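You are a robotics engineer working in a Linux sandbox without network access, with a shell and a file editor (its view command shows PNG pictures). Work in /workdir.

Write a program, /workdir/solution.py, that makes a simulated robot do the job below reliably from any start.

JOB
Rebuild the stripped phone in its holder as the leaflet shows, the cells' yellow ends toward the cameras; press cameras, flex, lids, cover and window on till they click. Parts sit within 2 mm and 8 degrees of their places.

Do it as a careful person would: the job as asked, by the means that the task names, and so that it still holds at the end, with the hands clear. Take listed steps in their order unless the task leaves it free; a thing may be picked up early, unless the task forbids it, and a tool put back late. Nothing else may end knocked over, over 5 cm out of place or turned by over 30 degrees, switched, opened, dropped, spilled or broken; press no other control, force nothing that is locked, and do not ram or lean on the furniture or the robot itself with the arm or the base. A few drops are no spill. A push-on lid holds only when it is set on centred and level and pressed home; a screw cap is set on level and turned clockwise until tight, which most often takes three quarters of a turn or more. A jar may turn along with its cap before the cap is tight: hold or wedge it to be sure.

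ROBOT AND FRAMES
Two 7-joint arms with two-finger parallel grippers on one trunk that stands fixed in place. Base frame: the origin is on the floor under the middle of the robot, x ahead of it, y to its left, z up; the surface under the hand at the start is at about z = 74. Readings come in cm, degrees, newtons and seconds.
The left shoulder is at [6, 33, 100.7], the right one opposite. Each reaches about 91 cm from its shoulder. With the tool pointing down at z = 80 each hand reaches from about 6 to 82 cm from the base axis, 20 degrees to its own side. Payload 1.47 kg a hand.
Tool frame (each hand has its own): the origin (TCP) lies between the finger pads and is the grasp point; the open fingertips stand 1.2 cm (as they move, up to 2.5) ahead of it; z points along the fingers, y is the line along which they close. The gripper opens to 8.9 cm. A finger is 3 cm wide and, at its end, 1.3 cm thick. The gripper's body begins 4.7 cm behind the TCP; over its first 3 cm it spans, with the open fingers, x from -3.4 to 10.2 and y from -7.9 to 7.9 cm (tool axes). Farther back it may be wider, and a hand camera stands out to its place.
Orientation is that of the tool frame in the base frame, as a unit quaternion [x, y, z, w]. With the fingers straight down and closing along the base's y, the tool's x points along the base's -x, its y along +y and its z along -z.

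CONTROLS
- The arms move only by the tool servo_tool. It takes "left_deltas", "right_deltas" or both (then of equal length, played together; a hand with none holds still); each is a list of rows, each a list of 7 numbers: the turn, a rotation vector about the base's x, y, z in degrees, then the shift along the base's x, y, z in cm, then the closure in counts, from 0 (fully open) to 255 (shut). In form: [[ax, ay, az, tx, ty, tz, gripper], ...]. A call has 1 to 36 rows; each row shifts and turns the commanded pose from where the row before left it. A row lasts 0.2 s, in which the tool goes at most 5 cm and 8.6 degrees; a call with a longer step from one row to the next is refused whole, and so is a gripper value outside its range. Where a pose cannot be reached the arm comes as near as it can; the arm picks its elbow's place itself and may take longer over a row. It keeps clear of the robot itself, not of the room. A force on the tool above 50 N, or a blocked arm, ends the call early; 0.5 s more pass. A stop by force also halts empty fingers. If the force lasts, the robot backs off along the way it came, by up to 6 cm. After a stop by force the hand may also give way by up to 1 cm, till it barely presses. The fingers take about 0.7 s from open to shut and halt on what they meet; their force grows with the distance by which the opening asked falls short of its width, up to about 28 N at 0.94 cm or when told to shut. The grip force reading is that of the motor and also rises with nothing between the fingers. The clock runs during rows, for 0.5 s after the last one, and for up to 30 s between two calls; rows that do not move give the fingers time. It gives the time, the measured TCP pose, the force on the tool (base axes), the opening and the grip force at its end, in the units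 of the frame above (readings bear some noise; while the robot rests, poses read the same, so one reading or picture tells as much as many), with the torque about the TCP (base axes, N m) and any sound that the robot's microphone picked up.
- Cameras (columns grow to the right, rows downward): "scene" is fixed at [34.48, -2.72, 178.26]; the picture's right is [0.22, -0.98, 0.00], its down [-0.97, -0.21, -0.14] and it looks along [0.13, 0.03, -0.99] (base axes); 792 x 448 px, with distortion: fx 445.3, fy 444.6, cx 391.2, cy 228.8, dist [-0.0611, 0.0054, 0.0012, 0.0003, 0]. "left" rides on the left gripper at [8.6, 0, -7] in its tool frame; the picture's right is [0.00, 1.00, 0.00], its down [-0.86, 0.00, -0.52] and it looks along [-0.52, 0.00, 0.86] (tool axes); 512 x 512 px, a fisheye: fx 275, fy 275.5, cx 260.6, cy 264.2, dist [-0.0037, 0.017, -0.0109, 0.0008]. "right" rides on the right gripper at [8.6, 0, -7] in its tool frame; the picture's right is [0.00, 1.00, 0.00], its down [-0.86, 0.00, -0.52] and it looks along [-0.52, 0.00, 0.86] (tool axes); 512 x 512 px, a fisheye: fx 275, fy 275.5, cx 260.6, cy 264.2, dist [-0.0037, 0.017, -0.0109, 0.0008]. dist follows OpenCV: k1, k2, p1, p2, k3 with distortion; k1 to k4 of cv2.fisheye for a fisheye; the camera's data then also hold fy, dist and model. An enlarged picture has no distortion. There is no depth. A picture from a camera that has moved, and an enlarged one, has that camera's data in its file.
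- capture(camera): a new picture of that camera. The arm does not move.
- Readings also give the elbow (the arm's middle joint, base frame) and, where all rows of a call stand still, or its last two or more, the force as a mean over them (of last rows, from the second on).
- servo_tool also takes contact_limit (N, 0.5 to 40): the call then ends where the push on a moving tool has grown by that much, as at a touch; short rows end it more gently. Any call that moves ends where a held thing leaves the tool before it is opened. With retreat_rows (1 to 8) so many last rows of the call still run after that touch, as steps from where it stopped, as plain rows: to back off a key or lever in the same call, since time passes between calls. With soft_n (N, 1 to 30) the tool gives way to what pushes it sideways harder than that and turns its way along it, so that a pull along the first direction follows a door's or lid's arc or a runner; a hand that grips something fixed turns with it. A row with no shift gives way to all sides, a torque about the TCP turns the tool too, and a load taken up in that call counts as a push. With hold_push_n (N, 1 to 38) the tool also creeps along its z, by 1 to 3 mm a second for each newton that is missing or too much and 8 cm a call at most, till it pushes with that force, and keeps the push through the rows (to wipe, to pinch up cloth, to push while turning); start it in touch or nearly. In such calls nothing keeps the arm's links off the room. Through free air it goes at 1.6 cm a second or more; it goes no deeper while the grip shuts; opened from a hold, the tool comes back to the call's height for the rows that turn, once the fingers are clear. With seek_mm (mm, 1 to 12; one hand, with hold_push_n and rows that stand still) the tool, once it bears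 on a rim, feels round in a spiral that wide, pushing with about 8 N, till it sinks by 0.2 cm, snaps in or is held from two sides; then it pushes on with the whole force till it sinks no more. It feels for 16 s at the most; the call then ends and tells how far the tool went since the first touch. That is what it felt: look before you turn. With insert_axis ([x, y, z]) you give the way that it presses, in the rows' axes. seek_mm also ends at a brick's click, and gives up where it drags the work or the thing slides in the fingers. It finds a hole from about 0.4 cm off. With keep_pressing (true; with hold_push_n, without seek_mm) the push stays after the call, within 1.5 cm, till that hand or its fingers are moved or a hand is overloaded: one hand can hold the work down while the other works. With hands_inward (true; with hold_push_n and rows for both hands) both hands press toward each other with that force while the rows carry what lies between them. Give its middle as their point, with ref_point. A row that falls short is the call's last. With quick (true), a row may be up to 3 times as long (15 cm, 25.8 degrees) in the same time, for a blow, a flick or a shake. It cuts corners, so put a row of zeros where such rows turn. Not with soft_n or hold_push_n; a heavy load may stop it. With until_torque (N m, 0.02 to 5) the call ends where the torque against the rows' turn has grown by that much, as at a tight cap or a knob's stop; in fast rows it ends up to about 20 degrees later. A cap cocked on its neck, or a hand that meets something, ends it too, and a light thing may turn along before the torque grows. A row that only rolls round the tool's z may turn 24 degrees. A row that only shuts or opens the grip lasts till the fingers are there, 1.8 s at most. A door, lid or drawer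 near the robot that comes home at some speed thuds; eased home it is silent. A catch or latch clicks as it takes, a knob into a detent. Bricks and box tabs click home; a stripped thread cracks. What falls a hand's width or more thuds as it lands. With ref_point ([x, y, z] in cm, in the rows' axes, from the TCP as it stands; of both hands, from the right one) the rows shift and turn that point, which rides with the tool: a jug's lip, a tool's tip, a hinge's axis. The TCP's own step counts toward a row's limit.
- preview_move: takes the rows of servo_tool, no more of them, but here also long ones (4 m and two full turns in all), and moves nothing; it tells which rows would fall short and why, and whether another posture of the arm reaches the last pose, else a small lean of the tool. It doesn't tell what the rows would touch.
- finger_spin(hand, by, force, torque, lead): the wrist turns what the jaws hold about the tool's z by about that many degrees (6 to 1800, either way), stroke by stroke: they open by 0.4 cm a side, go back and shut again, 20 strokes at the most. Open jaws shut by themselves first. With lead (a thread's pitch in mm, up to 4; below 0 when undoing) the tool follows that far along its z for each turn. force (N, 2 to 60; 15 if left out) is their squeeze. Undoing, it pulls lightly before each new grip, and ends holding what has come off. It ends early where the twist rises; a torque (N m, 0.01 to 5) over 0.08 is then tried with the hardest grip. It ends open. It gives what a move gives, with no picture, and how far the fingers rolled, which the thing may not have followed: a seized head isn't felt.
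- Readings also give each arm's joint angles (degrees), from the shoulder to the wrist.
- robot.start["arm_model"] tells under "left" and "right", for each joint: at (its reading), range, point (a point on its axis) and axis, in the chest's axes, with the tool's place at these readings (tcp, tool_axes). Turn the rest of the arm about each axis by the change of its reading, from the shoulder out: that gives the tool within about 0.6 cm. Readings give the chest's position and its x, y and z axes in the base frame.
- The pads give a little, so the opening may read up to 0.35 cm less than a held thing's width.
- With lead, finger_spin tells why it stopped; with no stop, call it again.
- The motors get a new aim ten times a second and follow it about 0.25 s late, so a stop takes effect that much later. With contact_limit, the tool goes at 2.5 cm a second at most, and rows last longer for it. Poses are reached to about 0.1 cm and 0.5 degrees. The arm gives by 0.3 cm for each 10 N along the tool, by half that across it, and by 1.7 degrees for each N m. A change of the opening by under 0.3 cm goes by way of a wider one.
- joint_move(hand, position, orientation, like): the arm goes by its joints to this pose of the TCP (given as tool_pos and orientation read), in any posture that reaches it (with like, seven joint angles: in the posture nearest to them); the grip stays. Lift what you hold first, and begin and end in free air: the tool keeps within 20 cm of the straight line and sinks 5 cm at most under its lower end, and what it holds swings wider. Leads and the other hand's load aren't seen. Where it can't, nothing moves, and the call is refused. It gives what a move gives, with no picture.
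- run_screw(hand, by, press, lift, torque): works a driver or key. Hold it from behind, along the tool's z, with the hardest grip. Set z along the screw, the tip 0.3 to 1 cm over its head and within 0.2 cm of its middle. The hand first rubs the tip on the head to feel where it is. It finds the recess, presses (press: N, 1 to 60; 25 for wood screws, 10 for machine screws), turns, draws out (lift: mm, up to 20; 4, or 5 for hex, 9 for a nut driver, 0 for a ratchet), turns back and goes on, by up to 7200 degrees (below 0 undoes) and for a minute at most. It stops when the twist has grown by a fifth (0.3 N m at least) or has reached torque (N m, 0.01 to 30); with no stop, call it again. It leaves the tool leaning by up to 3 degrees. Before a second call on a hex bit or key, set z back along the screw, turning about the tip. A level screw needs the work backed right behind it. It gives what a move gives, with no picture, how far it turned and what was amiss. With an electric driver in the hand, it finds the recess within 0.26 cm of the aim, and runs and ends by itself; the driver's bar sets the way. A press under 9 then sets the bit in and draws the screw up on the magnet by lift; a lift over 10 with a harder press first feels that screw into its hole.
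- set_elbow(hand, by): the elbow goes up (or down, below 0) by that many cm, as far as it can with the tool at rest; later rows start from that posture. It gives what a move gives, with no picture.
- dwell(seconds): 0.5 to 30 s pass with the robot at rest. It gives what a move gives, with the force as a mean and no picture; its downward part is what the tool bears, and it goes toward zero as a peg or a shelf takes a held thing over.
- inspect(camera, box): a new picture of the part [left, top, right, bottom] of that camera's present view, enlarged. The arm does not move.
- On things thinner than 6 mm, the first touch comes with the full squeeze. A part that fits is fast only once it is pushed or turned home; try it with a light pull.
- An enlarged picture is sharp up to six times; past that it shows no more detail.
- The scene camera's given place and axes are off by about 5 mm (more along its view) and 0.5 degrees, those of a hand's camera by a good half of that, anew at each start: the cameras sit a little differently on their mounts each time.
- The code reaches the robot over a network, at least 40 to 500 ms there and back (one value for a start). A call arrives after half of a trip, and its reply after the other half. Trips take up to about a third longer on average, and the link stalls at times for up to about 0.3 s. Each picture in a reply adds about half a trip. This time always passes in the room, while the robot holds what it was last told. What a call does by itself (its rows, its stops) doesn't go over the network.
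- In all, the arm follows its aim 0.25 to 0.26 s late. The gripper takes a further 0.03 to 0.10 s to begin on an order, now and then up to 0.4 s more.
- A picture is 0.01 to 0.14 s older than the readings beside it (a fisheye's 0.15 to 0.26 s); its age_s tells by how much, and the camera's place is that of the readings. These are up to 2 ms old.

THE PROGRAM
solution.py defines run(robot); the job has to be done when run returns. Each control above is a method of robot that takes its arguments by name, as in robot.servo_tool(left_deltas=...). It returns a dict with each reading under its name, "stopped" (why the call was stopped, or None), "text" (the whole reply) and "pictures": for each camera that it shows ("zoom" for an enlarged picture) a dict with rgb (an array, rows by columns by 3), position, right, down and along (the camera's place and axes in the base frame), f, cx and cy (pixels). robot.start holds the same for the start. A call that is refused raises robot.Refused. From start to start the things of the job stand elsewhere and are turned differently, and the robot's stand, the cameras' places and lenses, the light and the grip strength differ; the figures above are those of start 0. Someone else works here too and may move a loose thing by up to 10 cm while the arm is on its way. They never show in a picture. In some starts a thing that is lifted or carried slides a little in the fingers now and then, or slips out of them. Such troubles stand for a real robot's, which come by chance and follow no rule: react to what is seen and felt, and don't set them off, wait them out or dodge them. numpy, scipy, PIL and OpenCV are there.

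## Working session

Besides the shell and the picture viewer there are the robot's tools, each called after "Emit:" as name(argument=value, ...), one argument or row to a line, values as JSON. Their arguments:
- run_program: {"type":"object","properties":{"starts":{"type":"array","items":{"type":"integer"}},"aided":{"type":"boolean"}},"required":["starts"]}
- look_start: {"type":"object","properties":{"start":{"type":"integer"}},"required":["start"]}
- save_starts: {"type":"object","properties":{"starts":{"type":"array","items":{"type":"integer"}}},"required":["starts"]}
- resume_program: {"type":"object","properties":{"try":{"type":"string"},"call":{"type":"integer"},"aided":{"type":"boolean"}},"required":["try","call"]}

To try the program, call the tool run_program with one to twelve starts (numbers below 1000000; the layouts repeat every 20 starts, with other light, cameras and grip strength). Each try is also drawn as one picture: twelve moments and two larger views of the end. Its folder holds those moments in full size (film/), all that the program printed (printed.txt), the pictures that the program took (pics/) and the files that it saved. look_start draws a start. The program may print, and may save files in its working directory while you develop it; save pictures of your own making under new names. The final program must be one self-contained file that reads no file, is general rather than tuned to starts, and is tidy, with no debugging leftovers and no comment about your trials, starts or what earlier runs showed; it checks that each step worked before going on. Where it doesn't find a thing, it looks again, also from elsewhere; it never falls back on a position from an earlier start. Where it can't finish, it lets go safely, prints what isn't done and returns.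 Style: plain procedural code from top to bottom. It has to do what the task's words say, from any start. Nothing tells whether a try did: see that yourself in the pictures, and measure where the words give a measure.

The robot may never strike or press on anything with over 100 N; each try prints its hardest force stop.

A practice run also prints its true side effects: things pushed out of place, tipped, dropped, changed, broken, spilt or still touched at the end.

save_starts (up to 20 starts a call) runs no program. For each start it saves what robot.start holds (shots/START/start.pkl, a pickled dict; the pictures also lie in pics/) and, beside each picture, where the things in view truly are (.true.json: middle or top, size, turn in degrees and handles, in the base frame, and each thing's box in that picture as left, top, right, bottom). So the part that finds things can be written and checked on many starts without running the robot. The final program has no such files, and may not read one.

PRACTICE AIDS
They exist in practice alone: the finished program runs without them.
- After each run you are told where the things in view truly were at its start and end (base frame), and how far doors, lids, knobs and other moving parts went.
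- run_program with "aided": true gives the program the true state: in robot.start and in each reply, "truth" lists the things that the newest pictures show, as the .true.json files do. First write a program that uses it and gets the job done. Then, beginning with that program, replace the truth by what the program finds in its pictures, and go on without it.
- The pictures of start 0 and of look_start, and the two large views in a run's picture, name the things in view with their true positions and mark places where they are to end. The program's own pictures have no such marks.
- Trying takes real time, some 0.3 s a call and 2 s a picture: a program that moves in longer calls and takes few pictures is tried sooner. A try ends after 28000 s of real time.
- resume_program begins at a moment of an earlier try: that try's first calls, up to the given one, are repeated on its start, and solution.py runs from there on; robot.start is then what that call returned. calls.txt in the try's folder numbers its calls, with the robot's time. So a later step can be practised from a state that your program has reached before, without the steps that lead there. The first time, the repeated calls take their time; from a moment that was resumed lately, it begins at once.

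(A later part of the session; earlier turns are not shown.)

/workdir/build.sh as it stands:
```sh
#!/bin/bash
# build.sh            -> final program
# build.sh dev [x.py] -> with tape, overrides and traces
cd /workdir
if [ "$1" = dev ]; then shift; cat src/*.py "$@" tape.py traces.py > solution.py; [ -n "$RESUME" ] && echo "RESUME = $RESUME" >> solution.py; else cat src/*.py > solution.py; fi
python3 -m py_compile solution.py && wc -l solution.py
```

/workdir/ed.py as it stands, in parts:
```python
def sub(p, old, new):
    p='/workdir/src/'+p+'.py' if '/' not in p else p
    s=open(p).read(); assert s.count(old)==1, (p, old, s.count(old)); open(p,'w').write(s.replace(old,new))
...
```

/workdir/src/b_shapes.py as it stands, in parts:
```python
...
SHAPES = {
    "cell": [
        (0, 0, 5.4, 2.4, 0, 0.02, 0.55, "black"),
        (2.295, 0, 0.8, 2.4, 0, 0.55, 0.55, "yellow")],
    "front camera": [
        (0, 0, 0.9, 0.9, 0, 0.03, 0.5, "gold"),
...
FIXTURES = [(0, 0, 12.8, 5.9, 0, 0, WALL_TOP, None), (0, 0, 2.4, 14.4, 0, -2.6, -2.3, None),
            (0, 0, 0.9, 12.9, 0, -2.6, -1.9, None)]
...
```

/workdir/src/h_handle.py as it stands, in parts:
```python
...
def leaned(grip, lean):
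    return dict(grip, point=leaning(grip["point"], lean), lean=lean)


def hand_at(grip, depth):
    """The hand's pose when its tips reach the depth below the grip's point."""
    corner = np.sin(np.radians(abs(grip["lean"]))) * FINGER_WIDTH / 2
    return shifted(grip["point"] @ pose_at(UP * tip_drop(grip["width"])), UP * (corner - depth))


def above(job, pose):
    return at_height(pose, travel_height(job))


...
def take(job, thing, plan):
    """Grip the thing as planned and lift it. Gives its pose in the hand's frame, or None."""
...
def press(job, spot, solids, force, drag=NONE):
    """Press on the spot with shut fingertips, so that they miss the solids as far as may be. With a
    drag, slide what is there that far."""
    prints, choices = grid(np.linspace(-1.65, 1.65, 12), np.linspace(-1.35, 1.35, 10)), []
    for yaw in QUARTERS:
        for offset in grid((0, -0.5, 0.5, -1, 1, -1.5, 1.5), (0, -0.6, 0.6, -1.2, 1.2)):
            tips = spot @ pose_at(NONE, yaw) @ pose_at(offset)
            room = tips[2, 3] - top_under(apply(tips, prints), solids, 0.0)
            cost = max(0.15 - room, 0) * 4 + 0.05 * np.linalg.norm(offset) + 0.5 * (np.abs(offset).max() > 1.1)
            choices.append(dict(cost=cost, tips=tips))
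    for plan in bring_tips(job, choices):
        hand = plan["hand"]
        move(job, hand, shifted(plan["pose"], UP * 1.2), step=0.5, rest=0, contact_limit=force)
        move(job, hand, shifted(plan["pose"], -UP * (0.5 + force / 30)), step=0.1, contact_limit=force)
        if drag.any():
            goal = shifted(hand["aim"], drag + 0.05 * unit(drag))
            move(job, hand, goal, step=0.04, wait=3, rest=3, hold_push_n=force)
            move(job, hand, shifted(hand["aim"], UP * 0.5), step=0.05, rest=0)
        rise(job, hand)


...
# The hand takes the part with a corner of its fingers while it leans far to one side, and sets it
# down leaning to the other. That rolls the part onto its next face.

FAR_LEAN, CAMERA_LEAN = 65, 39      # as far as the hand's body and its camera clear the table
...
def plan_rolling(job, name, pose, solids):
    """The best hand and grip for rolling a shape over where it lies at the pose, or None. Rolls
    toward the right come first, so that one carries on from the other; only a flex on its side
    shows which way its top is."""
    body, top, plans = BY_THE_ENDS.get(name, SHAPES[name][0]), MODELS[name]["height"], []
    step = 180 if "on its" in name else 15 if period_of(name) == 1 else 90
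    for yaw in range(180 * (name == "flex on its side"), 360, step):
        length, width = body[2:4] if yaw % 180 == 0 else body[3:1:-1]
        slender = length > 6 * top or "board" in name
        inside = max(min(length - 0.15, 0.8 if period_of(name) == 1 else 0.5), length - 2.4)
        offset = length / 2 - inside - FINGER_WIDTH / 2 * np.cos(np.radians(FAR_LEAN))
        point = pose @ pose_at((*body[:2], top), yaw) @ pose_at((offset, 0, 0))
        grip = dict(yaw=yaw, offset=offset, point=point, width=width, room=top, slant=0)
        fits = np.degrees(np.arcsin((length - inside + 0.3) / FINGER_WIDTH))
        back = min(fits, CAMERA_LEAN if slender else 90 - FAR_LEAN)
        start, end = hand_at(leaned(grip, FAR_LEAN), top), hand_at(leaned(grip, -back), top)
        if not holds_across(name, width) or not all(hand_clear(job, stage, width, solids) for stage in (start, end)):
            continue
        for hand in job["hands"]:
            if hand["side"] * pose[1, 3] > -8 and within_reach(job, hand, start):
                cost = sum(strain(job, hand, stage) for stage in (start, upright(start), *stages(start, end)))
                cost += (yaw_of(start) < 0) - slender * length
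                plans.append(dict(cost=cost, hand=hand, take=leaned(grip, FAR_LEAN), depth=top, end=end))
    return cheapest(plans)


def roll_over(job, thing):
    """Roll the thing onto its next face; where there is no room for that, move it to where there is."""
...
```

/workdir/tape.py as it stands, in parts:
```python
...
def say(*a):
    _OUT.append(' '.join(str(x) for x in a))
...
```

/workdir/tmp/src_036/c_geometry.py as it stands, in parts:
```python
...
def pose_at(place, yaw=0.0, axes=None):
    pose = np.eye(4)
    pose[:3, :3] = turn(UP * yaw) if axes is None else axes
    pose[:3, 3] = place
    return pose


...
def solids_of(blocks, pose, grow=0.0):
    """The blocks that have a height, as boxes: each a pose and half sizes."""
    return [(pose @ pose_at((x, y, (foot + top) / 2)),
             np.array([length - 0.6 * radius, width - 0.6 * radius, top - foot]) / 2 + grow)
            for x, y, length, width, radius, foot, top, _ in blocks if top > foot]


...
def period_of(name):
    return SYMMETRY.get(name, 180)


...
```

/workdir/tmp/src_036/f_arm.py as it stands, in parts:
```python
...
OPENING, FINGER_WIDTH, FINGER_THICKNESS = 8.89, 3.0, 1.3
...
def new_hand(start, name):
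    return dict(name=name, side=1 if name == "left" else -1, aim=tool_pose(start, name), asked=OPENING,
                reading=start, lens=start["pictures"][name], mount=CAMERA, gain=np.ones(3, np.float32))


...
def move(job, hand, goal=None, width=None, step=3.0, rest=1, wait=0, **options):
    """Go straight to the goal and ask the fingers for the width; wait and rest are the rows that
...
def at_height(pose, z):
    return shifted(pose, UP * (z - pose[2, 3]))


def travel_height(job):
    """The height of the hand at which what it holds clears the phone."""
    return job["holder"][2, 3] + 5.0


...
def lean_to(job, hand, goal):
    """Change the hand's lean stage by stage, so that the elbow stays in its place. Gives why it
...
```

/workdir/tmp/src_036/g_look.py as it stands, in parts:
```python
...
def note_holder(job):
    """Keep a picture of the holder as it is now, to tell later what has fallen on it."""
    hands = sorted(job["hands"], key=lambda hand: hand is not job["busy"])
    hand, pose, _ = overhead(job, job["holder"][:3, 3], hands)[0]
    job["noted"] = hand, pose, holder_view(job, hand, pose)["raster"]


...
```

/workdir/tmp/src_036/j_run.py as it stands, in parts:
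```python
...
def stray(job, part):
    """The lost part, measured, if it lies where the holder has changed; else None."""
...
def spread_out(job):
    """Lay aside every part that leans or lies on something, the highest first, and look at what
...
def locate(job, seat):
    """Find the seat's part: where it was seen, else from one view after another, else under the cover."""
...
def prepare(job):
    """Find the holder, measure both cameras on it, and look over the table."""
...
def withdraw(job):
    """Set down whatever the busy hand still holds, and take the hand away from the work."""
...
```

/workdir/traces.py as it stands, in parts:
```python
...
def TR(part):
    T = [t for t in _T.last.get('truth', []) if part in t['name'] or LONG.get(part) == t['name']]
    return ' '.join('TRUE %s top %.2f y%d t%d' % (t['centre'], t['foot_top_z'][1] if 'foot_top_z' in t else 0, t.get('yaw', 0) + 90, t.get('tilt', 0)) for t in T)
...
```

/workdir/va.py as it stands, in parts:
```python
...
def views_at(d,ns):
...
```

```bash
cd /workdir && cat src/c_geometry.py | sed -n 60,241p; grep -n "def colour_match" -A16 src/*.py
```

```text
            normal = turn(UP * 90 * (i + 0.5) / count) @ out
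            yield out * (reach - radius) + along * straight + normal * radius, normal


def depth_in(block, points):
    """How far each point lies inside the block's outline; below zero outside it."""
    x, y, length, width, radius = block[:5]
    over = np.abs(np.asarray(points)[..., :2] - (x, y)) - (length / 2 - radius, width / 2 - radius)
    return radius - np.linalg.norm(np.maximum(over, 0), axis=-1) - np.minimum(over.max(-1), 0)


def edges_of(blocks, step):
    """Samples of a shape's edges, as an array [sample, field, xyz]. The fields: the point, its
    tangent, its outward normal, a face that must look toward the camera for the edge to show, one
    that must look away, and the change of colour outward where that is known."""
    rows = []
    for index, (x, y, length, width, radius, foot, top, colour) in enumerate(blocks):
        middle = np.array([x, y, 0.0])
        for point, out in outline(length, width, radius, min(step, max(length, width) / 3)):
            point, along = point + middle, np.cross(UP, out)
            under = [b for b in blocks[:index] if depth_in(b, point + 0.02 * out) > 0]
            change = NONE
            if foot == top and not under:
                continue
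            if foot == top and colour and {colour, under[-1][7]} & {"black", "glass", "green", "blue"}:
                change = unit(np.subtract(COLOURS[under[-1][7]][0], COLOURS[colour][0]))
            rows.append([point + UP * top, along, out, UP, NONE, change])
            if top - foot > 0.2:
                rows.append([point + UP * foot, along, out, out, NONE, NONE])
        if top - foot > 0.2 and radius == 0:
            for sx, sy in ((1, 1), (1, -1), (-1, 1), (-1, -1)):
                a, b = np.array([sx, 0.0, 0.0]), np.array([0.0, sy, 0.0])
                corner = middle + a * length / 2 + b * width / 2
                for z in np.arange(foot + step / 2, top, step):
                    rows.append([corner + UP * z, UP, b, a, b, NONE])
                    rows.append([corner + UP * z, UP, a, b, a, NONE])
    return np.array(rows)


def wall_edges(pocket):
    """Where the dark walls of an empty pocket meet its bright floor, seen from any side."""
    x, y, length, width = pocket
    darker = -unit(np.ones(3))
    rows = []
    for point, out in outline(length, width, 0, 0.2):
        along = np.cross(UP, out)
        if abs(point @ along) > abs(along @ (length, width, 0)) / 2 - 0.15:
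            continue
        point = point + (x, y, 0)
        lead = UP * WALL_LEAD - out * (WALL_TOP - WALL_UPRIGHT)
        rows.append([point, along, out, -out, NONE, darker])
        rows.append([point + UP * WALL_UPRIGHT, along, out, lead, -out, darker])
        rows.append([point + UP * WALL_TOP + out * WALL_LEAD, along, out, UP, lead, darker])
    return np.array(rows)


def moved_edges(edges, pose):
    edges = edges.copy()
    edges[:, :5] = edges[:, :5] @ pose[:3, :3].T
    edges[:, 0] += pose[:3, 3]
    return edges


def solids_of(blocks, pose, grow=0.0):
    """The blocks that have a height, as boxes: each a pose and half sizes."""
    return [(pose @ pose_at((x, y, (foot + top) / 2)),
             np.array([length - 0.6 * radius, width - 0.6 * radius, top - foot]) / 2 + grow)
            for x, y, length, width, radius, foot, top, _ in blocks if top > foot]


def passage(solid, points, rays):
    """Where the ray from each point enters the box and where it leaves, in lengths of the ray."""
    pose, half = solid
    start, rays = (points - pose[:3, 3]) @ pose[:3, :3], rays @ pose[:3, :3] + 1e-9
    low, high = (-half - start) / rays, (half - start) / rays
    return np.minimum(low, high).max(-1), np.maximum(low, high).min(-1)


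def hidden(points, eye, solids):
    """Which of the points lie behind one of the boxes as seen from the eye."""
    behind = np.zeros(len(points), bool)
    for solid in solids:
        enter, leave = passage(solid, points, eye - points)
        behind |= np.maximum(enter, 0) < leave
    return behind


def top_under(points, solids, table):
    """The height of the highest box, or else of the table, at all the points together."""
    points = points * (1, 1, 0)
    middle = points.mean(0)
    spread, top = np.linalg.norm(points - middle, axis=1).max(), table
    for pose, half in solids:
        if np.linalg.norm(pose[:2, 3] - middle[:2]) < spread + np.linalg.norm(half):
            enter, leave = passage((pose, half), points, UP)
            top = leave[enter < leave].max(initial=top)
    return top


def grid(xs, ys):
    return np.array([(x, y, 0.0) for x in xs for y in ys])


def bearings(step):
    """Level directions all round, so many degrees apart."""
    return turn(np.arange(0, 360, step)[:, None] * UP)[:, 0]


def spots_of(blocks, size):
    """Points well inside the patches of a shape's upper side, and the colour of each."""
    points, colours = [], []
    for index, block in enumerate(blocks):
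        x, y, length, width, _, _, top, colour = block
        share = np.linspace(-0.5, 0.5, 25)
        patch = grid(x + share * length, y + share * width) + UP * top
        over = [other for k, other in enumerate(blocks) if (other[6], k) > (top, index)]
        room = np.min([depth_in(block, patch)] + [-depth_in(other, patch) for other in over], axis=0)
        patch = patch[room >= min(0.75 * room.max(), size / 12)]
        if colour in (None, "ring") or room.max() < (0.045 if index else 0):
            continue
        chosen = [patch[0]]
        while len(chosen) < 20:
            gaps = np.linalg.norm(patch[:, None] - chosen, axis=2).min(1)
            if gaps.max() < size / 10:
                break
            chosen.append(patch[gaps.argmax()])
        points += chosen
        colours += [list(COLOURS).index(colour)] * len(chosen)
    return np.array(points), np.array(colours)


def model_of(blocks, body):
    """What the search needs of a shape, sampled as finely as suits the upright body."""
    size = min(np.sqrt(body[2] * body[3]), 5.0)
    points, colours = spots_of(blocks, size)
    return dict(blocks=blocks, size=size, radius=np.hypot(*blocks[0][2:4]) / 2,
                height=max(b[6] for b in blocks), edges=edges_of(blocks, min(size / 10, 0.3)),
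                spots=points, colours=colours)


def wheel_edges(thickness, diameter):
    """The edges of a disc that stands on its rim."""
    face = edges_of([(0, 0, diameter, diameter, diameter / 2, -thickness / 2, thickness / 2, None)], 0.11)
    rows = [[out * diameter / 2 + UP * z, UP, out, turn(UP * way) @ out, turn(-UP * way) @ out, NONE]
            for out in bearings(20) for way in (10, -10) for z in (-0.15, -0.05, 0.05, 0.15)]
    edges = np.concatenate([face, moved_edges(face, pose_at(NONE, axes=turn((180, 0, 0)))), rows])
    return moved_edges(edges, pose_at(UP * diameter / 2, axes=turn((0, 90, 0))))


def period_of(name):
    return SYMMETRY.get(name, 180)


def turned_shape(blocks, axes):
    """The solid blocks of a shape as they stand once it is turned onto another face."""
    solid = [block for block in blocks if block[6] > block[5]]
    middles = np.array([(x, y, (foot + top) / 2) for x, y, _, _, _, foot, top, _ in solid]) @ axes.T
    sizes = np.abs(np.array([(length, width, top - foot) for _, _, length, width, _, foot, top, _ in solid]) @ axes.T)
    middles -= (*middles[0, :2], (middles - sizes / 2)[:, 2].min())
    return [(x, y, length, width, block[4] * round(abs(axes[2, 2])), z - height / 2, z + height / 2, block[7])
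            for block, (x, y, z), (length, width, height) in zip(solid, middles.round(3), sizes.round(3))]


def fallen_shapes(part):
    """The shapes of a part as it may lie after a fall, by their names."""
    shapes = {part + " upside down": turned_shape(SHAPES[part], turn((180, 0, 0)))}
    for yaw, face in ((0, "end"), (90, "side"))[period_of(part) <= 90:]:
        shapes[f"{part} on its {face}"] = turned_shape(SHAPES[part], turn((0, -90, 0)) @ turn(UP * yaw))
    return {name: blocks + UNDERSIDES.get(name, []) for name, blocks in shapes.items() if blocks[0][6] < 2.5}


FALLEN = {part: fallen_shapes(part) for part, _ in SEATS.values()}
SHAPES.update(shape for shapes in FALLEN.values() for shape in shapes.items())
PART_OF = {name: part for part, shapes in FALLEN.items() for name in (part, *shapes)}
MODELS = {name: model_of(blocks, SHAPES[PART_OF.get(name, name)][0]) for name, blocks in SHAPES.items()}
MODELS["motor on its side"]["edges"] = wheel_edges(*SHAPES["motor on its side"][0][2:4])
WALLS = {seat: wall_edges(pocket) for seat, pocket in POCKETS.items()}
FLOOR_EDGES = edges_of(SHAPES["holder"][3:], 0.15)
HOLDER_EDGES = np.concatenate([edges_of(SHAPES["holder"][:3], 0.5), FLOOR_EDGES])
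MODELS["holder"]["edges"] = np.concatenate([MODELS["holder"]["edges"], *WALLS.values()])


src/e_search.py:166:def colour_match(view, model, pose, solids=()):
src/e_search.py-167-    """How well the picture's colours go with the thing's, from 0 to 1."""
src/e_search.py-168-    points = apply(pose, model["spots"])
src/e_search.py-169-    pixels = project(view, points)[0]
src/e_search.py-170-    solids = solids_of(model["blocks"], pose, -0.02) + view["fingers"] + list(solids)
src/e_search.py-171-    shown = in_picture(view, pixels) & ~hidden(points, view["pose"][:3, 3], solids)
src/e_search.py-172-    like = LIKENESS[model["colours"], colour_index(sample(view["rgb"], pixels[None])[0])] / 255
src/e_search.py-173-    each = [like[shown & (model["colours"] == c)].mean() for c in np.unique(model["colours"][shown])]
src/e_search.py-174-    return np.prod(each) ** (1 / len(each)) if each else 0.0
src/e_search.py-175-
src/e_search.py-176-
```

```bash
cd /workdir && grep -n "2up" runs/038_start*/trace.txt | grep "t17[0-9]\|t180\|t16[0-9]" | sed 's/  */ /g' | cut -c1-260 | head -50; cat tape.py | head -60
```

```text
runs/038_start64/trace.txt:147:#624 measure False cover [42.5 -0.36 75.05] y180.0 t0.0 raised | up 0.47 z-0.2 t1, down 0.54 z0.0 t0, 2up 0.32 z3.2 t34, 2down 0.33 z0.3 t1 TRUE [40.2, 4.8, 74.6] top 75.30 y-4 t177
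runs/038_start64/trace.txt:148:#628 measure True cover upside down [40.16 4.7 74.07] y175.7 t4.6 raised | up 0.73 z-0.1 t1, down 0.69 z-0.1 t1, 2up 0.63 z-0.1 t3, 2down 0.69 z0.1 t5 TRUE [40.2, 4.8, 74.6] top 75.30 y-4 t177
runs/038_start64/trace.txt:153:#652 measure True cover upside down [ 43.63 -22.08 74. ] y100.0 t0.0 flat | up 0.68 z-0.3 t0, down 0.83 z0.1 t0, 2up 0.65 z-0.3 t0, 2down 0.68 z-0.0 t1 TRUE [43.6, -22.0, 74.5] top 75.00 y100 t180
runs/038_start64/trace.txt:160:#691 measure True cover upside down [ 44.38 -17.65 74. ] y89.1 t0.0 flat | up 0.71 z-0.4 t0, down 0.79 z0.0 t0, 2up 0.63 z-0.3 t0, 2down 0.77 z0.0 t0 TRUE [44.4, -17.6, 74.5] top 75.00 y89 t180
runs/038_start64/trace.txt:165:#717 measure True cover upside down [ 44.28 -17.79 74. ] y89.1 t0.0 flat | up 0.71 z-0.4 t0, down 0.81 z0.0 t0, 2up 0.64 z-0.3 t1, 2down 0.73 z-0.0 t1 TRUE [44.3, -17.7, 74.5] top 75.00 y89 t180
runs/038_start64/trace.txt:170:#743 measure True cover upside down [47.61 9. 74. ] y80.2 t0.0 flat | up 0.73 z-0.3 t0, down 0.79 z0.1 t0, 2up 0.69 z-0.3 t0, 2down 0.76 z-0.0 t0 TRUE [47.6, 9.1, 74.5] top 75.00 y80 t180
runs/038_start64/trace.txt:176:#772 measure True cover upside down [47.48 8.99 74. ] y80.2 t0.0 flat | up 0.72 z-0.3 t0, down 0.83 z0.1 t0, 2up 0.65 z-0.2 t1, 2down 0.83 z0.1 t0 TRUE [47.6, 9.1, 74.5] top 75.00 y80 t180
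runs/038_start64/trace.txt:182:#813 measure True cover upside down [47.77 4.86 74.7 ] y93.0 t5.6 raised | up 0.45 z0.2 t0, down 0.66 z0.4 t1, 2up 0.59 z-0.0 t7, 2down 0.74 z0.7 t6 TRUE [47.8, 5.0, 75.1] top 76.30 y93 t174
runs/038_start64/trace.txt:187:#837 measure True cover upside down [ 45.53 -21.16 74. ] y100.2 t0.0 flat | up 0.70 z-0.4 t0, down 0.82 z0.0 t0, 2up 0.62 z-0.2 t1, 2down 0.72 z-0.0 t1 TRUE [45.6, -21.1, 74.5] top 75.00 y100 t180
runs/038_start64/trace.txt:193:#872 measure True cover [ 45.64 -16.66 74. ] y93.5 t0.0 flat | up 0.78 z-0.2 t0, down 0.78 z0.1 t0, 2up 0.62 z-0.1 t1, 2down 0.56 z0.1 t2 TRUE [45.7, -16.6, 74.5] top 75.00 y93 t180
runs/038_start64/trace.txt:195:#876 measure True cover upside down [ 45.67 -16.68 74. ] y93.4 t0.0 flat | up 0.71 z-0.3 t0, down 0.78 z0.1 t0, 2up 0.63 z-0.1 t1, 2down 0.73 z0.0 t1 TRUE [45.7, -16.6, 74.5] top 75.00 y93 t180
runs/038_start64/trace.txt:201:#898 measure True cover upside down [ 41.01 -11.77 75.23] y175.9 t12.1 raised | up 0.43 z-0.1 t1, down 0.36 z-0.0 t1, 2up 0.60 z0.2 t10, 2down 0.58 z1.2 t12 TRUE [40.7, -11.8, 75.3] top 76.70 y-5 t167
runs/038_start64/trace.txt:205:#915 measure True cover upside down [ 40.62 -11.92 74.9 ] y174.3 t11.8 raised | up 0.38 z-0.3 t1, down 0.43 z-0.2 t1, 2up 0.55 z0.5 t11, 2down 0.57 z0.9 t12 TRUE [40.6, -12.0, 75.3] top 76.60 y-6 t168
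runs/038_start64/trace.txt:210:#939 measure True cover upside down [46.85 9.96 74. ] y79.7 t0.0 flat | up 0.71 z-0.3 t0, down 0.80 z0.1 t0, 2up 0.67 z-0.3 t1, 2down 0.76 z0.0 t0 TRUE [46.9, 10.1, 74.5] top 75.00 y260 t180
runs/038_start64/trace.txt:216:#968 measure True cover upside down [46.77 10.04 74. ] y79.7 t0.0 flat | up 0.73 z-0.4 t0, down 0.81 z0.0 t0, 2up 0.70 z-0.1 t1, 2down 0.78 z0.1 t0 TRUE [46.9, 10.1, 74.5] top 75.00 y260 t180
runs/038_start64/trace.txt:222:#1008 measure False cover [44.72 -1.51 75.05] y180.0 t0.0 raised | up 0.33 z0.3 t1, down 0.20 z0.0 t0, 2up 0.39 z0.9 t28, 2down 0.37 z0.6 t32 TRUE [47.3, 6.0, 75.1] top 76.20 y-84 t175
runs/038_start64/trace.txt:224:#1018 measure True cover upside down [47.3 6. 74.67] y95.8 t5.8 raised | up 0.57 z0.0 t2, down 0.58 z-0.1 t1, 2up 0.67 z0.4 t5, 2down 0.78 z0.7 t6 TRUE [47.3, 6.0, 75.1] top 76.20 y-84 t175
runs/038_start64/trace.txt:229:#1043 measure False cover [44.72 -1.46 75.05] y180.0 t0.0 raised | up 0.34 z-0.1 t1, down 0.22 z0.1 t0, 2up 0.37 z1.0 t28, 2down 0.36 z0.8 t30 TRUE [47.3, 6.0, 75.1] top 76.20 y-84 t175
runs/038_start64/trace.txt:230:#1047 measure True cover upside down [47.25 5.92 74.7 ] y95.6 t5.4 raised | up 0.52 z0.0 t0, down 0.54 z0.2 t1, 2up 0.61 z0.2 t11, 2down 0.77 z0.7 t5 TRUE [47.3, 6.0, 75.1] top 76.20 y-84 t175
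runs/038_start64/trace.txt:235:#1071 measure True cover upside down [ 45.45 -21.22 74. ] y100.0 t0.0 flat | up 0.69 z-0.3 t0, down 0.82 z0.1 t0, 2up 0.71 z0.0 t2, 2down 0.77 z0.1 t1 TRUE [45.5, -21.2, 74.5] top 75.00 y-80 t180
runs/038_start64/trace.txt:241:#1106 measure False cover [45. -9.78 75.05] y180.0 t0.0 raised | up 0.73 z-0.3 t0, down 0.00 z1.5 t0, 2up 0.34 z0.7 t4, 2down 0.31 z0.4 t34 TRUE [46.6, -17.0, 74.5] top 75.00 y266 t180
runs/038_start64/trace.txt:242:#1110 measure True cover upside down [ 46.61 -17.07 74. ] y86.2 t0.0 flat | up 0.69 z-0.4 t0, down 0.80 z0.0 t0, 2up 0.65 z-0.2 t1, 2down 0.78 z0.0 t1 TRUE [46.6, -17.0, 74.5] top 75.00 y266 t180
runs/038_start64/trace.txt:247:#1136 measure True cover upside down [47.53 8.81 74. ] y80.2 t0.0 flat | up 0.70 z-0.3 t1, down 0.82 z0.0 t0, 2up 0.66 z-0.3 t0, 2down 0.81 z0.0 t0 TRUE [47.6, 8.9, 74.5] top 75.00 y260 t180
runs/038_start64/trace.txt:253:#1170 measure True cover upside down [47.59 8.89 74. ] y80.2 t0.0 flat | up 0.73 z-0.4 t1, down 0.81 z-0.1 t0, 2up 0.70 z-0.4 t0, 2down 0.74 z-0.1 t1 TRUE [47.6, 9.0, 74.5] top 75.00 y260 t180
runs/038_start64/trace.txt:259:#1199 measure True cover upside down [47.54 8.9 74. ] y80.2 t0.0 flat | up 0.73 z-0.3 t0, down 0.82 z0.1 t0, 2up 0.69 z-0.3 t0, 2down 0.73 z-0.0 t1 TRUE [47.6, 9.0, 74.5] top 75.00 y260 t180
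runs/038_start64/trace.txt:267:#1239 measure True cover upside down [47.27 9.74 74. ] y87.8 t0.0 flat | up 0.79 z-0.3 t0, down 0.82 z0.1 t1, 2up 0.72 z-0.3 t0, 2down 0.73 z0.1 t0 TRUE [47.3, 9.8, 74.5] top 75.00 y268 t180
runs/038_start64/trace.txt:273:#1277 measure False cover [45.05 -1.58 75.05] y90.0 t0.0 raised | up 0.64 z0.3 t1, down 0.67 z0.5 t0, 2up 0.36 z1.7 t36, 2down 0.45 z0.8 t5 TRUE [48.0, 5.9, 75.1] top 76.20 y-83 t175
runs/038_start64/trace.txt:275:#1287 measure True cover upside down [47.8 6.01 74.15] y96.1 t3.6 raised | up 0.55 z-0.2 t2, down 0.58 z-0.1 t0, 2up 0.51 z0.2 t2, 2down 0.59 z0.2 t4 TRUE [48.0, 5.9, 75.1] top 76.20 y-83 t175
runs/038_start64/trace.txt:280:#1313 measure True cover upside down [48.14 3.78 74.78] y96.0 t5.4 raised | up 0.62 z0.2 t1, down 0.33 z0.4 t0, 2up 0.47 z0.6 t5, 2down 0.55 z0.8 t5 TRUE [48.0, 6.0, 75.1] top 76.20 y-84 t175
runs/038_start64/trace.txt:285:#1337 measure True cover upside down [ 45.17 -19.41 74. ] y100.0 t0.0 flat | up 0.71 z-0.3 t1, down 0.83 z0.1 t0, 2up 0.71 z-0.3 t0, 2down 0.66 z-0.0 t1 TRUE [45.2, -19.3, 74.5] top 75.00 y-80 t180
runs/038_start64/trace.txt:291:#1372 measure False cover [44.1 -8.93 75.38] y180.0 t0.0 raised | up 0.28 z0.2 t1, down 0.25 z0.3 t1, 2up 0.40 z1.0 t2, 2down 0.36 z1.1 t1 TRUE [45.5, -14.9, 75.1] top 76.30 y-89 t174
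runs/038_start64/trace.txt:292:#1376 measure True cover upside down [ 45.6 -15.17 74.29] y90.4 t5.8 raised | up 0.47 z-0.1 t1, down 0.54 z-0.0 t2, 2up 0.69 z0.3 t6, 2down 0.69 z0.3 t6 TRUE [45.5, -14.9, 75.1] top 76.30 y-89 t174
runs/038_start65/trace.txt:119:#498 measure True copper lid upside down [ 55.61 -11. 74.02] y74.3 t0.0 flat | up 0.97 z-0.1 t0, down 0.83 z0.1 t0, end 0.47 z-0.1 t0, side 0.54 z0.3 t0, 2up 0.84 z-0.1 t5, 2down 0.85 z0.0 t1, 2end 0.39 z0.1 t5, 2side 0.08 z1.2 t
runs/038_start65/trace.txt:127:#532 measure True copper lid upside down [ 50.88 -18.72 74.02] y95.7 t0.0 flat | up 0.94 z0.2 t0, down 0.84 z0.2 t0, end 0.42 z-0.1 t0, side 0.48 z0.1 t0, 2up 0.83 z0.1 t5, 2down 0.83 z0.1 t5, 2end 0.00 z-0.6 t22, 2side 0.54 z0.4
runs/038_start65/trace.txt:163:#708 measure False cover [31.84 -4.34 76.36] y0.0 t0.0 raised | up 0.77 z0.0 t0, down 0.96 z0.1 t0, 2up 0.39 z3.0 t36, 2down 0.32 z4.2 t34 TRUE [34.2, -10.9, 74.5] top 75.00 y-18 t180
runs/038_start65/trace.txt:164:#714 measure True cover upside down [ 34.1 -11. 74.02] y161.8 t0.0 flat | up 0.80 z-0.2 t1, down 0.92 z0.0 t1, 2up 0.63 z-0.2 t1, 2down 0.62 z-0.1 t1 TRUE [34.2, -10.9, 74.5] top 75.00 y-18 t180
runs/038_start65/trace.txt:169:#739 measure True cover upside down [ 45.51 -17.84 74.02] y79.9 t0.0 flat | up 0.78 z-0.3 t0, down 0.81 z0.1 t0, 2up 0.70 z-0.3 t0, 2down 0.86 z0.1 t0 TRUE [45.6, -17.9, 74.5] top 75.00 y80 t180
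runs/038_start65/trace.txt:175:#773 measure True cover upside down [ 47.07 -13.39 74.02] y73.1 t0.0 flat | up 0.71 z-0.3 t0, down 0.86 z0.1 t0, 2up 0.72 z-0.2 t1, 2down 0.88 z0.1 t0 TRUE [47.1, -13.5, 74.5] top 75.00 y73 t180
runs/038_start65/trace.txt:180:#800 measure True cover upside down [ 35.63 -17.91 74.02] y99.9 t0.0 flat | up 0.70 z-0.4 t0, down 0.82 z0.0 t0, 2up 0.63 z-0.2 t1, 2down 0.72 z0.0 t2 TRUE [35.6, -18.0, 74.5] top 75.00 y100 t180
runs/038_start65/trace.txt:186:#839 measure True cover upside down [ 35.76 -13.64 74.02] y92.3 t0.0 flat | up 0.75 z-0.3 t1, down 0.74 z-0.3 t1, 2up 0.70 z-0.2 t1, 2down 0.85 z0.1 t0 TRUE [35.8, -13.7, 74.5] top 75.00 y92 t180
runs/038_start65/trace.txt:193:#872 measure True cover upside down [ 35.76 -13.71 74.02] y92.2 t0.0 flat | up 0.63 z-0.2 t1, down 0.76 z0.1 t1, 2up 0.68 z-0.1 t1, 2down 0.89 z0.1 t0 TRUE [35.8, -13.7, 74.5] top 75.00 y92 t180
runs/038_start65/trace.txt:199:#908 measure True cover [36.23 -8.71 74.69] y84.9 t7.7 raised | up 0.49 z0.2 t1, down 0.45 z0.1 t0, 2up 0.57 z0.7 t8, 2down 0.51 z1.0 t6 TRUE [36.1, -9.7, 75.2] top 76.30 y85 t174
runs/038_start65/trace.txt:203:#931 measure True cover upside down [ 45.27 -16.26 74.02] y60.2 t0.0 flat | up 0.79 z-0.2 t0, down 0.89 z0.2 t0, 2up 0.67 z-0.1 t1, 2down 0.86 z0.2 t0 TRUE [45.3, -16.4, 74.5] top 75.00 y60 t180
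runs/038_start65/trace.txt:208:#958 measure True cover upside down [ 33.52 -15.83 74.02] y100.0 t0.0 flat | up 0.70 z-0.3 t0, down 0.84 z0.1 t0, 2up 0.66 z-0.1 t1, 2down 0.81 z0.1 t1 TRUE [33.5, -15.9, 74.5] top 75.00 y100 t180
runs/038_start65/trace.txt:214:#996 measure True cover upside down [ 33.81 -11.11 73.85] y89.7 t4.4 raised | up 0.30 z-0.1 t0, down 0.92 z0.1 t0, 2up 0.49 z-0.1 t8, 2down 0.70 z-0.2 t4 TRUE [33.8, -11.3, 74.5] top 75.00 y90 t180
runs/038_start65/trace.txt:219:#1018 measure True cover upside down [ 43.48 -17.95 74.02] y80.1 t0.0 flat | up 0.78 z-0.3 t1, down 0.88 z0.1 t0, 2up 0.69 z-0.2 t1, 2down 0.85 z0.1 t0 TRUE [43.5, -18.0, 74.5] top 75.00 y80 t180
runs/038_start65/trace.txt:225:#1052 measure True cover upside down [ 44.6 -14.19 74.02] y74.2 t0.0 flat | up 0.76 z-0.3 t1, down 0.86 z0.1 t0, 2up 0.70 z-0.2 t1, 2down 0.89 z0.1 t0 TRUE [44.7, -14.2, 74.5] top 75.00 y74 t180
runs/038_start65/trace.txt:231:#1086 measure True cover upside down [ 46.03 -13.64 74.02] y78.6 t0.0 flat | up 0.73 z-0.2 t0, down 0.90 z0.2 t0, 2up 0.72 z-0.2 t1, 2down 0.79 z0.0 t0 TRUE [46.1, -13.8, 74.5] top 75.00 y78 t180
runs/038_start65/trace.txt:236:#1113 measure True cover upside down [ 35.56 -17.98 74.02] y100.3 t0.0 flat | up 0.72 z-0.2 t0, down 0.84 z0.2 t0, 2up 0.70 z-0.2 t0, 2down 0.77 z0.1 t0 TRUE [35.6, -18.0, 74.5] top 75.00 y100 t180
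runs/038_start65/trace.txt:242:#1152 measure True cover upside down [ 35.89 -13.53 74.02] y90.2 t0.0 flat | up 0.71 z-0.3 t0, down 0.86 z0.1 t0, 2up 0.60 z-0.0 t1, 2down 0.73 z0.2 t2 TRUE [35.9, -13.6, 74.5] top 75.00 y90 t180


# ======== development only: logging, tracing, replay ========
import pickle as _pk, time as _tm, os as _os, glob as _gl, json as _js, sys as _sy
np.set_printoptions(precision=2, suppress=True, linewidth=220)
_OUT = []
def say(*a):
    _OUT.append(' '.join(str(x) for x in a))
def P(p):
    return None if p is None else '%s y%.1f t%.1f' % (p[:3, 3].round(2), yaw_of(p), tilt_of(p))
class EndOfTape(Exception): pass
class Tape:
    def __init__(s, robot, old=None, upto=None):
        s.robot, s.log, s.old = robot, [], None
        if old:
            D = _pk.loads(b''.join(open(f, 'rb').read() for f in sorted(_gl.glob(old + '/tape*.*')))); s.old = D['log'][:upto]; s.start = D['start']
        else:
            s.start = robot.start
        s.Refused = robot.Refused if robot else ValueError
    def __getattr__(s, name):
        def call(**kw):
            n = len(s.log)
            if s.old is not None and n < len(s.old):
                e = s.old[n]
                if e['name'] != name: raise EndOfTape('diverged at %d: %s for %s' % (n, name, e['name']))
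                s.log.append(e); r = dict(e['r'])
                if 'refused' in r: raise s.Refused(r['refused'])
                r['pictures'] = {k: dict(p, rgb=cv2.imdecode(p['rgb'], 1)) for k, p in r['pictures'].items()}
            else:
                if s.robot is None: raise EndOfTape('end')
                try: r = getattr(s.robot, name)(**kw)
                except s.Refused as x:
                    s.log.append(dict(name=name, kw=kw, r=dict(refused=str(x)))); say('   #%d REFUSED' % (n + 1), name, str(x)[:100], kw.get('hand'), np.round(kw.get('position', 0), 1), np.round(kw.get('like', 0))); raise
                keep = dict(r, pictures={k: dict(p, rgb=cv2.imencode('.jpg' if _JPG else '.png', p['rgb'], [cv2.IMWRITE_JPEG_QUALITY, 98])[1]) for k, p in r.get('pictures', {}).items()})
                s.log.append(dict(name=name, kw=kw, r=keep))
            extra = [l for l in r['text'].split('\n') if not l.startswith(('t:', 'left_', 'right_', 'chest')) and 'joints allow a turn' not in l and ' so far: ' not in l and not l.startswith('head pan')]
            extra = [l.replace('the force on the tool changed by as much as was asked; the commanded pose now lies on the row\'s line, as far along as the tool got', 'TOUCH').replace(' (right hand)', '').replace(' (left hand)', '') for l in extra]
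            if extra and name != 'inspect' and extra[-1].split(': ')[-1] != 'TOUCH' or 'heard' in r['text']: say('   #%d' % (n + 1), name, ' | '.join(extra)[:260])
            if 't' in r: s.last = r
            return r
        return call
_JPG = False
def trace(name, show):
    f = globals()[name]
    def g(*a, **k):
        r = f(*a, **k)
        try: say('#%d %s' % (len(_T.log), name), show(r, *a))
        except Exception as x: say(name, 'trace error', repr(x))
        return r
    globals()[name] = g
def main(robot, old=None, upto=None):
    global _T
    _T = Tape(robot, old, upto); t0 = _tm.process_time()
    try: _run(_T)
    except EndOfTape as x:
        import traceback; say('END', x, [f.name for f in traceback.extract_tb(x.__traceback__)][2:])
    except Exception:
        import traceback; say(traceback.format_exc()); print(traceback.format_exc()[-600:])
    say('cpu %.0f calls %d t %.0f' % (_tm.process_time() - t0, len(_T.log), _T.last['t']))
    if robot is not None:
```

```bash
cd /workdir && cat > tmp/e1.py <<'EOF'
from ed import sub
f='src/h_handle.py'
sub(f,'''        inside = max(min(length - 0.15, 0.8 if period_of(name) == 1 else 0.5), length - 2.4)
''','''        inside = np.clip(length - 2.4, min(length - 0.15, 0.8 if period_of(name) == 1 else 0.5), 3.2)
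''')
sub(f,'''        fits = np.degrees(np.arcsin((length - inside + 0.3) / FINGER_WIDTH))
        back = min(fits, CAMERA_LEAN if slender else 90 - FAR_LEAN)
        start, end = hand_at(leaned(grip, FAR_LEAN), top), hand_at(leaned(grip, -back), top)
''','''        fits = np.degrees(np.arcsin(min((length - inside + 0.3) / FINGER_WIDTH, 1)))
        back, hanging = min(fits, CAMERA_LEAN if slender else 90 - FAR_LEAN), max(length - inside - 2.4, 0)
        start, end = hand_at(leaned(grip, FAR_LEAN), top), hand_at(leaned(grip, -back), top - hanging)
''')
sub(f,'''    hand = plan["hand"]
    if take(job, thing, plan) is not None:
        move(job, hand, above(job, hand["aim"]), step=1.0, rest=0)
        if not lean_to(job, hand, above(job, plan["end"])):
''','''    hand, height = plan["hand"], max(travel_height(job), plan["end"][2, 3] + 3)
    if take(job, thing, plan) is not None:
        move(job, hand, at_height(hand["aim"], height), step=1.0, rest=0)
        if not lean_to(job, hand, at_height(plan["end"], height)):
''')
sub(f,'''# down leaning to the other. That rolls the part onto its next face.
''','''# down leaning to the other. That rolls the part onto its next face. A slender part is stood on its
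# end a little past the upright, so that it tips on by itself.
''')
EOF
PYTHONPATH=. python3 tmp/e1.py && cat t60.py
```

```text
from va import *
job,_=views_at('037_start64',[])
job['busy']=job['hands'][0]
print(job['holder'][:3,3])
hs=solids_of(SHAPES["holder"] + FIXTURES, job["holder"])
for name in ('flex upside down','cover upside down','cell upside down'):
  for p in ((47.45,-31),(43.5,15),(32.5,-20),(40,-20),(50,-20)):
    print(name,p,''.join('#' if plan_rolling(job,name,pose_at((*p,74),y),hs) else '.' for y in range(90,270,2)))
```

```bash
cd /workdir && export OMP_NUM_THREADS=1 && cat > exp14.py <<'EOF'

# roll the cover over and back, to practise righting it
def run(robot):
    hands = [new_hand(robot.start, name) for name in ("right", "left")]
    job = dict(robot=robot, hands=hands, busy=None, holder=None, filled=[], loose=[], lost=set(), failed=[], slid=[], clicks=0)
    prepare(job); spread_out(job)
    note_holder(job)
    thing = locate(job, 'cover')
    for _ in range(9):
        if thing is None: break
        say('#%d STATE' % len(_T.log), thing['name'], thing['flat'], TR('cover'))
        roll_over(job, thing)
        thing = ('cover' in job['lost'] and stray(job, 'cover')) or locate(job, 'cover')
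    say('#%d END' % len(_T.log), thing and thing['name'], TR('cover'))
    withdraw(job)
EOF
./build.sh dev exp14.py && timeout 500 python3 t60.py 2>&1 | grep cover
```

```text
2226 solution.py
cover upside down (47.45, -31) ########..............................................................................####
cover upside down (43.5, 15) #########.................................................................################
cover upside down (32.5, -20) ..........................................................................................
cover upside down (40, -20) ..........................................................................................
cover upside down (50, -20) ..........................................................................................
```

```bash
cd /workdir && export OMP_NUM_THREADS=1 && cat > t61.py <<'EOF'
from va import *
job,_=views_at('037_start64',[])
job['busy']=job['hands'][0]
for H in ((38.5,0),(38.5,-15),(53.5,0),(53.5,-15),(46,-7)):
  job['holder']=pose_at((*H,76.6))
  hs=solids_of(SHAPES["holder"] + FIXTURES, job["holder"])
  hs2=[(b,h+(1.2,1.2,.2)) for b,h in hs]
  print(H)
  for x in range(11,-14,-6):
    row=''
    for y in range(26,-31,-2):
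      if abs(y)<15: row+=' '; continue
      n=[yaw for yaw in (80,100) if all(plan_rolling(job,'cover upside down',pose_at((H[0]+x,H[1]+y,74),yaw+d),hs2) for d in (-5,5))]
      row+=str(len(n)) if n else '.'
    print('%3d'%x,row)
EOF
timeout 550 python3 t61.py
```

```text
(38.5, 0)
 11 ......               ........
  5 2222..               ..222...
 -1 2222..               ..222...
 -7 ......               ........
-13 ......               ........
(38.5, -15)
 11 ......               ........
  5 2222..               ..222...
 -1 2222..               ..222...
 -7 1111..               ....1...
-13 ......               ........
(53.5, 0)
 11 ......               ........
  5 2111..               ..111...
 -1 2222..               ..222...
 -7 2222..               ..222...
-13 22221.               .1222...
(53.5, -15)
 11 ......               ........
  5 ......               ..222...
 -1 11.1..               ..222...
 -7 2122..               ..222...
-13 22221.               .1222...
(46, -7)
 11 ......               ........
  5 2211..               ..222...
 -1 2222..               ..222...
 -7 2222..               ..222...
-13 ..111.               ........
```

Emit:
run_program(
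  starts=[60,61,64,65],
  aided=true,
)

```text
start 60: the program ran to its end; ended at 915 s after 374 calls; force stops 0; side effects: none; picture: runs/039_start60/film.png
truly, at the start (base frame, cm): battery cell middle [50.4, -20.3, 74.3], turned 76.0 degrees; battery cell middle [48.6, 17.2, 74.3], turned -134.0 degrees; earpiece middle [73.3, -13.8, 74.3], turned -9.0 degrees; main board middle [66.1, 20.4, 74.3], turned 138.0 degrees; usb board middle [54.8, 19.4, 74.3], turned 140.0 degrees; loudspeaker middle [40.8, 0.5, 74.3], turned 135.0 degrees; vibration motor middle [43.1, -14.0, 74.3], turned 133.0 degrees; wide camera middle [57.1, -13.8, 74.4], turned -172.0 degrees; zoom camera middle [43.9, 24.8, 74.4], turned 138.0 degrees; flex bridge middle [63.3, -12.5, 74.3], turned 46.0 degrees; copper shield lid middle [41.0, 1.7, 74.6], turned -139.0 degrees; speaker lid middle [49.4, 9.0, 74.2], turned 138.0 degrees; teal back cover middle [64.5, -28.8, 74.5], turned 87.0 degrees; camera window middle [72.6, -19.9, 74.2], turned 155.0 degrees; end guide middle [41.8, 42.5, 75.1], turned -87.0 degrees; end guide middle [48.0, 42.6, 75.1], turned -94.0 degrees
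truly, at the end (base frame, cm): battery cell middle [50.4, -20.3, 74.3], turned 76.0 degrees; battery cell middle [48.6, 17.2, 74.3], turned -134.0 degrees; earpiece middle [73.3, -13.8, 74.3], turned -9.0 degrees; main board middle [66.1, 20.4, 74.3], turned 138.0 degrees; usb board middle [54.8, 19.4, 74.3], turned 140.0 degrees; loudspeaker middle [40.8, 0.6, 74.3], turned 136.0 degrees; vibration motor middle [43.1, -14.0, 74.3], turned 133.0 degrees; front camera middle [65.0, -20.2, 74.3], turned 32.0 degrees; wide camera middle [57.1, -13.8, 74.4], turned -172.0 degrees; zoom camera middle [43.9, 24.8, 74.4], turned 138.0 degrees; flex bridge middle [63.3, -12.5, 74.3], turned 46.0 degrees; copper shield lid middle [40.5, -4.0, 74.2], turned -171.0 degrees; speaker lid middle [49.4, 9.0, 74.2], turned 138.0 degrees; teal back cover middle [40.5, -24.0, 74.5], turned 10.0 degrees; camera window middle [72.6, -19.9, 74.2], turned 155.0 degrees; laminating mould middle [48.0, 62.5, 76.6], turned -90.0 degrees
cpu 289 calls 374 t 915

start 61: the program ran to its end; ended at 916 s after 363 calls; force stops 0; side effects: none; picture: runs/039_start61/film.png
truly, at the start (base frame, cm): battery cell middle [45.7, 0.6, 74.3], turned -35.0 degrees; battery cell middle [49.7, 8.9, 74.3], turned -89.0 degrees; earpiece middle [38.4, 15.0, 74.3], turned 98.0 degrees; main board middle [61.0, -7.9, 74.3], turned -18.0 degrees; usb board middle [35.9, -34.4, 74.3], turned -162.0 degrees; loudspeaker middle [53.3, -29.3, 74.3], turned -102.0 degrees; vibration motor middle [43.8, 12.9, 74.3], turned 42.0 degrees; front camera middle [24.4, -14.3, 74.3], turned 79.0 degrees; wide camera middle [22.6, 4.8, 74.4], turned -138.0 degrees; zoom camera middle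 [56.5, 0.5, 74.4], turned 8.0 degrees; flex bridge middle [30.3, -0.5, 74.3], turned -64.0 degrees; copper shield lid middle [45.9, -18.3, 74.2], turned -41.0 degrees; speaker lid middle [41.9, -22.8, 74.2], turned 89.0 degrees; teal back cover middle [41.7, -43.7, 74.5], turned -108.0 degrees; camera window middle [49.6, -42.5, 74.8], turned -50.0 degrees; thumb nut middle [53.0, 27.7, 74.8], turned 90.0 degrees
truly, at the end (base frame, cm): battery cell middle [45.7, 0.6, 74.3], turned -35.0 degrees; battery cell middle [49.7, 8.9, 74.3], turned -89.0 degrees; earpiece middle [38.4, 15.0, 74.3], turned 98.0 degrees; main board middle [61.0, -7.9, 74.3], turned -18.0 degrees; usb board middle [35.9, -34.4, 74.3], turned -162.0 degrees; loudspeaker middle [53.3, -29.3, 74.3], turned -102.0 degrees; vibration motor middle [43.8, 12.9, 74.3], turned 42.0 degrees; front camera middle [24.4, -14.3, 74.3], turned 79.0 degrees; wide camera middle [22.6, 4.8, 74.4], turned -138.0 degrees; zoom camera middle [56.5, 0.5, 74.4], turned 8.0 degrees; flex bridge middle [30.3, -0.5, 74.3], turned -64.0 degrees; copper shield lid middle [45.9, -18.3, 74.2], turned -41.0 degrees; speaker lid middle [41.9, -22.8, 74.2], turned 89.0 degrees; teal back cover middle [31.4, 14.8, 74.5], turned -171.0 degrees; camera window middle [49.1, -36.4, 74.2], turned -49.0 degrees; laminating mould middle [33.0, 52.5, 76.6], turned -90.0 degrees
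cpu 280 calls 363 t 916

start 64: the program ran to its end; ended at 858 s after 347 calls; force stops 0; side effects: none; picture: runs/039_start64/film.png
truly, at the start (base frame, cm): battery cell middle [38.7, 11.7, 74.3], turned -6.0 degrees; battery cell middle [46.5, 11.7, 74.3], turned 147.0 degrees; earpiece middle [39.6, -13.8, 74.3], turned -166.0 degrees; main board middle [46.5, -17.7, 74.3], turned -167.0 degrees; usb board middle [25.1, -13.9, 74.3], turned 101.0 degrees; loudspeaker middle [24.7, -2.4, 74.3], turned 93.0 degrees; vibration motor middle [32.6, -20.4, 74.3], turned 69.0 degrees; front camera middle [33.9, 6.5, 74.3], turned -25.0 degrees; wide camera middle [25.3, 7.4, 74.4], turned -5.0 degrees; zoom camera middle [54.1, 17.7, 74.4], turned 175.0 degrees; flex bridge middle [58.1, -16.8, 74.3], turned 84.0 degrees; copper shield lid middle [35.2, 17.3, 74.2], turned -10.0 degrees; speaker lid middle [51.9, -21.0, 74.2], turned -81.0 degrees; teal back cover middle [32.2, -32.3, 74.5], turned 120.0 degrees; camera window middle [34.3, -16.0, 74.2], turned 25.0 degrees; parts rest middle [53.5, -5.0, 74.5], turned -90.0 degrees
truly, at the end (base frame, cm): battery cell middle [38.7, 11.7, 74.3], turned -6.0 degrees; battery cell middle [46.5, 11.7, 74.3], turned 147.0 degrees; earpiece middle [39.6, -13.8, 74.3], turned -166.0 degrees; main board middle [46.5, -17.7, 74.3], turned -167.0 degrees; usb board middle [25.1, -13.9, 74.3], turned 101.0 degrees; loudspeaker middle [24.7, -2.4, 74.3], turned 93.0 degrees; vibration motor middle [32.6, -20.4, 74.3], turned 69.0 degrees; front camera middle [33.9, 6.5, 74.3], turned -25.0 degrees; wide camera middle [25.3, 7.4, 74.4], turned -5.0 degrees; zoom camera middle [54.1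, 17.7, 74.4], turned 175.0 degrees; flex bridge middle [58.1, -16.8, 74.3], turned 84.0 degrees; copper shield lid middle [35.2, 17.3, 74.2], turned -10.0 degrees; speaker lid middle [51.9, -21.0, 74.2], turned -81.0 degrees; teal back cover middle [32.1, -32.5, 74.5], turned 125.0 degrees; camera window middle [34.3, -16.0, 74.2], turned 25.0 degrees; laminating mould middle [33.0, 57.5, 76.6], turned -90.0 degrees
cpu 336 calls 347 t 858

start 65: the program ran to its end; ended at 661 s after 351 calls; force stops 0; side effects: none; picture: runs/039_start65/film.png
truly, at the start (base frame, cm): battery cell middle [32.1, 29.3, 74.3], turned 58.0 degrees; battery cell middle [55.6, 12.2, 74.3], turned -67.0 degrees; earpiece middle [25.8, -10.9, 74.3], turned 9.0 degrees; main board middle [42.0, 20.2, 74.3], turned -164.0 degrees; usb board middle [30.7, 8.9, 74.3], turned -53.0 degrees; loudspeaker middle [44.0, 9.8, 74.3], turned -143.0 degrees; vibration motor middle [28.1, 21.2, 74.3], turned -93.0 degrees; wide camera middle [60.5, -5.9, 74.4], turned -7.0 degrees; zoom camera middle [32.0, 16.7, 74.4], turned -144.0 degrees; flex bridge middle [45.3, -15.8, 74.3], turned -114.0 degrees; copper shield lid middle [55.4, -11.2, 74.2], turned -16.0 degrees; speaker lid middle [42.3, 26.5, 74.2], turned 9.0 degrees; teal back cover middle [33.6, -18.9, 74.5], turned 5.0 degrees; camera window middle [62.9, 0.2, 74.2], turned 63.0 degrees; end guide middle [26.8, 42.5, 75.1], turned -87.0 degrees; end guide middle [33.0, 42.6, 75.1], turned -94.0 degrees
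truly, at the end (base frame, cm): battery cell middle [32.1, 29.3, 74.3], turned 58.0 degrees; battery cell middle [55.6, 12.2, 74.3], turned -67.0 degrees; earpiece middle [25.8, -10.9, 74.3], turned 9.0 degrees; main board middle [42.0, 20.2, 74.3], turned -164.0 degrees; usb board middle [30.7, 8.9, 74.3], turned -53.0 degrees; loudspeaker middle [44.0, 9.8, 74.3], turned -143.0 degrees; vibration motor middle [28.1, 21.2, 74.3], turned -93.0 degrees; wide camera middle [60.5, -5.9, 74.4], turned -7.0 degrees; zoom camera middle [32.0, 16.7, 74.4], turned -144.0 degrees; flex bridge middle [45.3, -15.8, 74.3], turned -114.0 degrees; copper shield lid middle [55.4, -11.2, 74.2], turned -16.0 degrees; speaker lid middle [42.3, 26.5, 74.2], turned 9.0 degrees; teal back cover middle [33.6, -18.9, 74.5], turned 5.0 degrees; camera window middle [62.9, 0.2, 74.2], turned 63.0 degrees; laminating mould middle [33.0, 62.5, 76.6], turned -90.0 degrees; end guide middle [33.0, 42.6, 75.1], turned -94.0 degrees
cpu 121 calls 351 t 661
```

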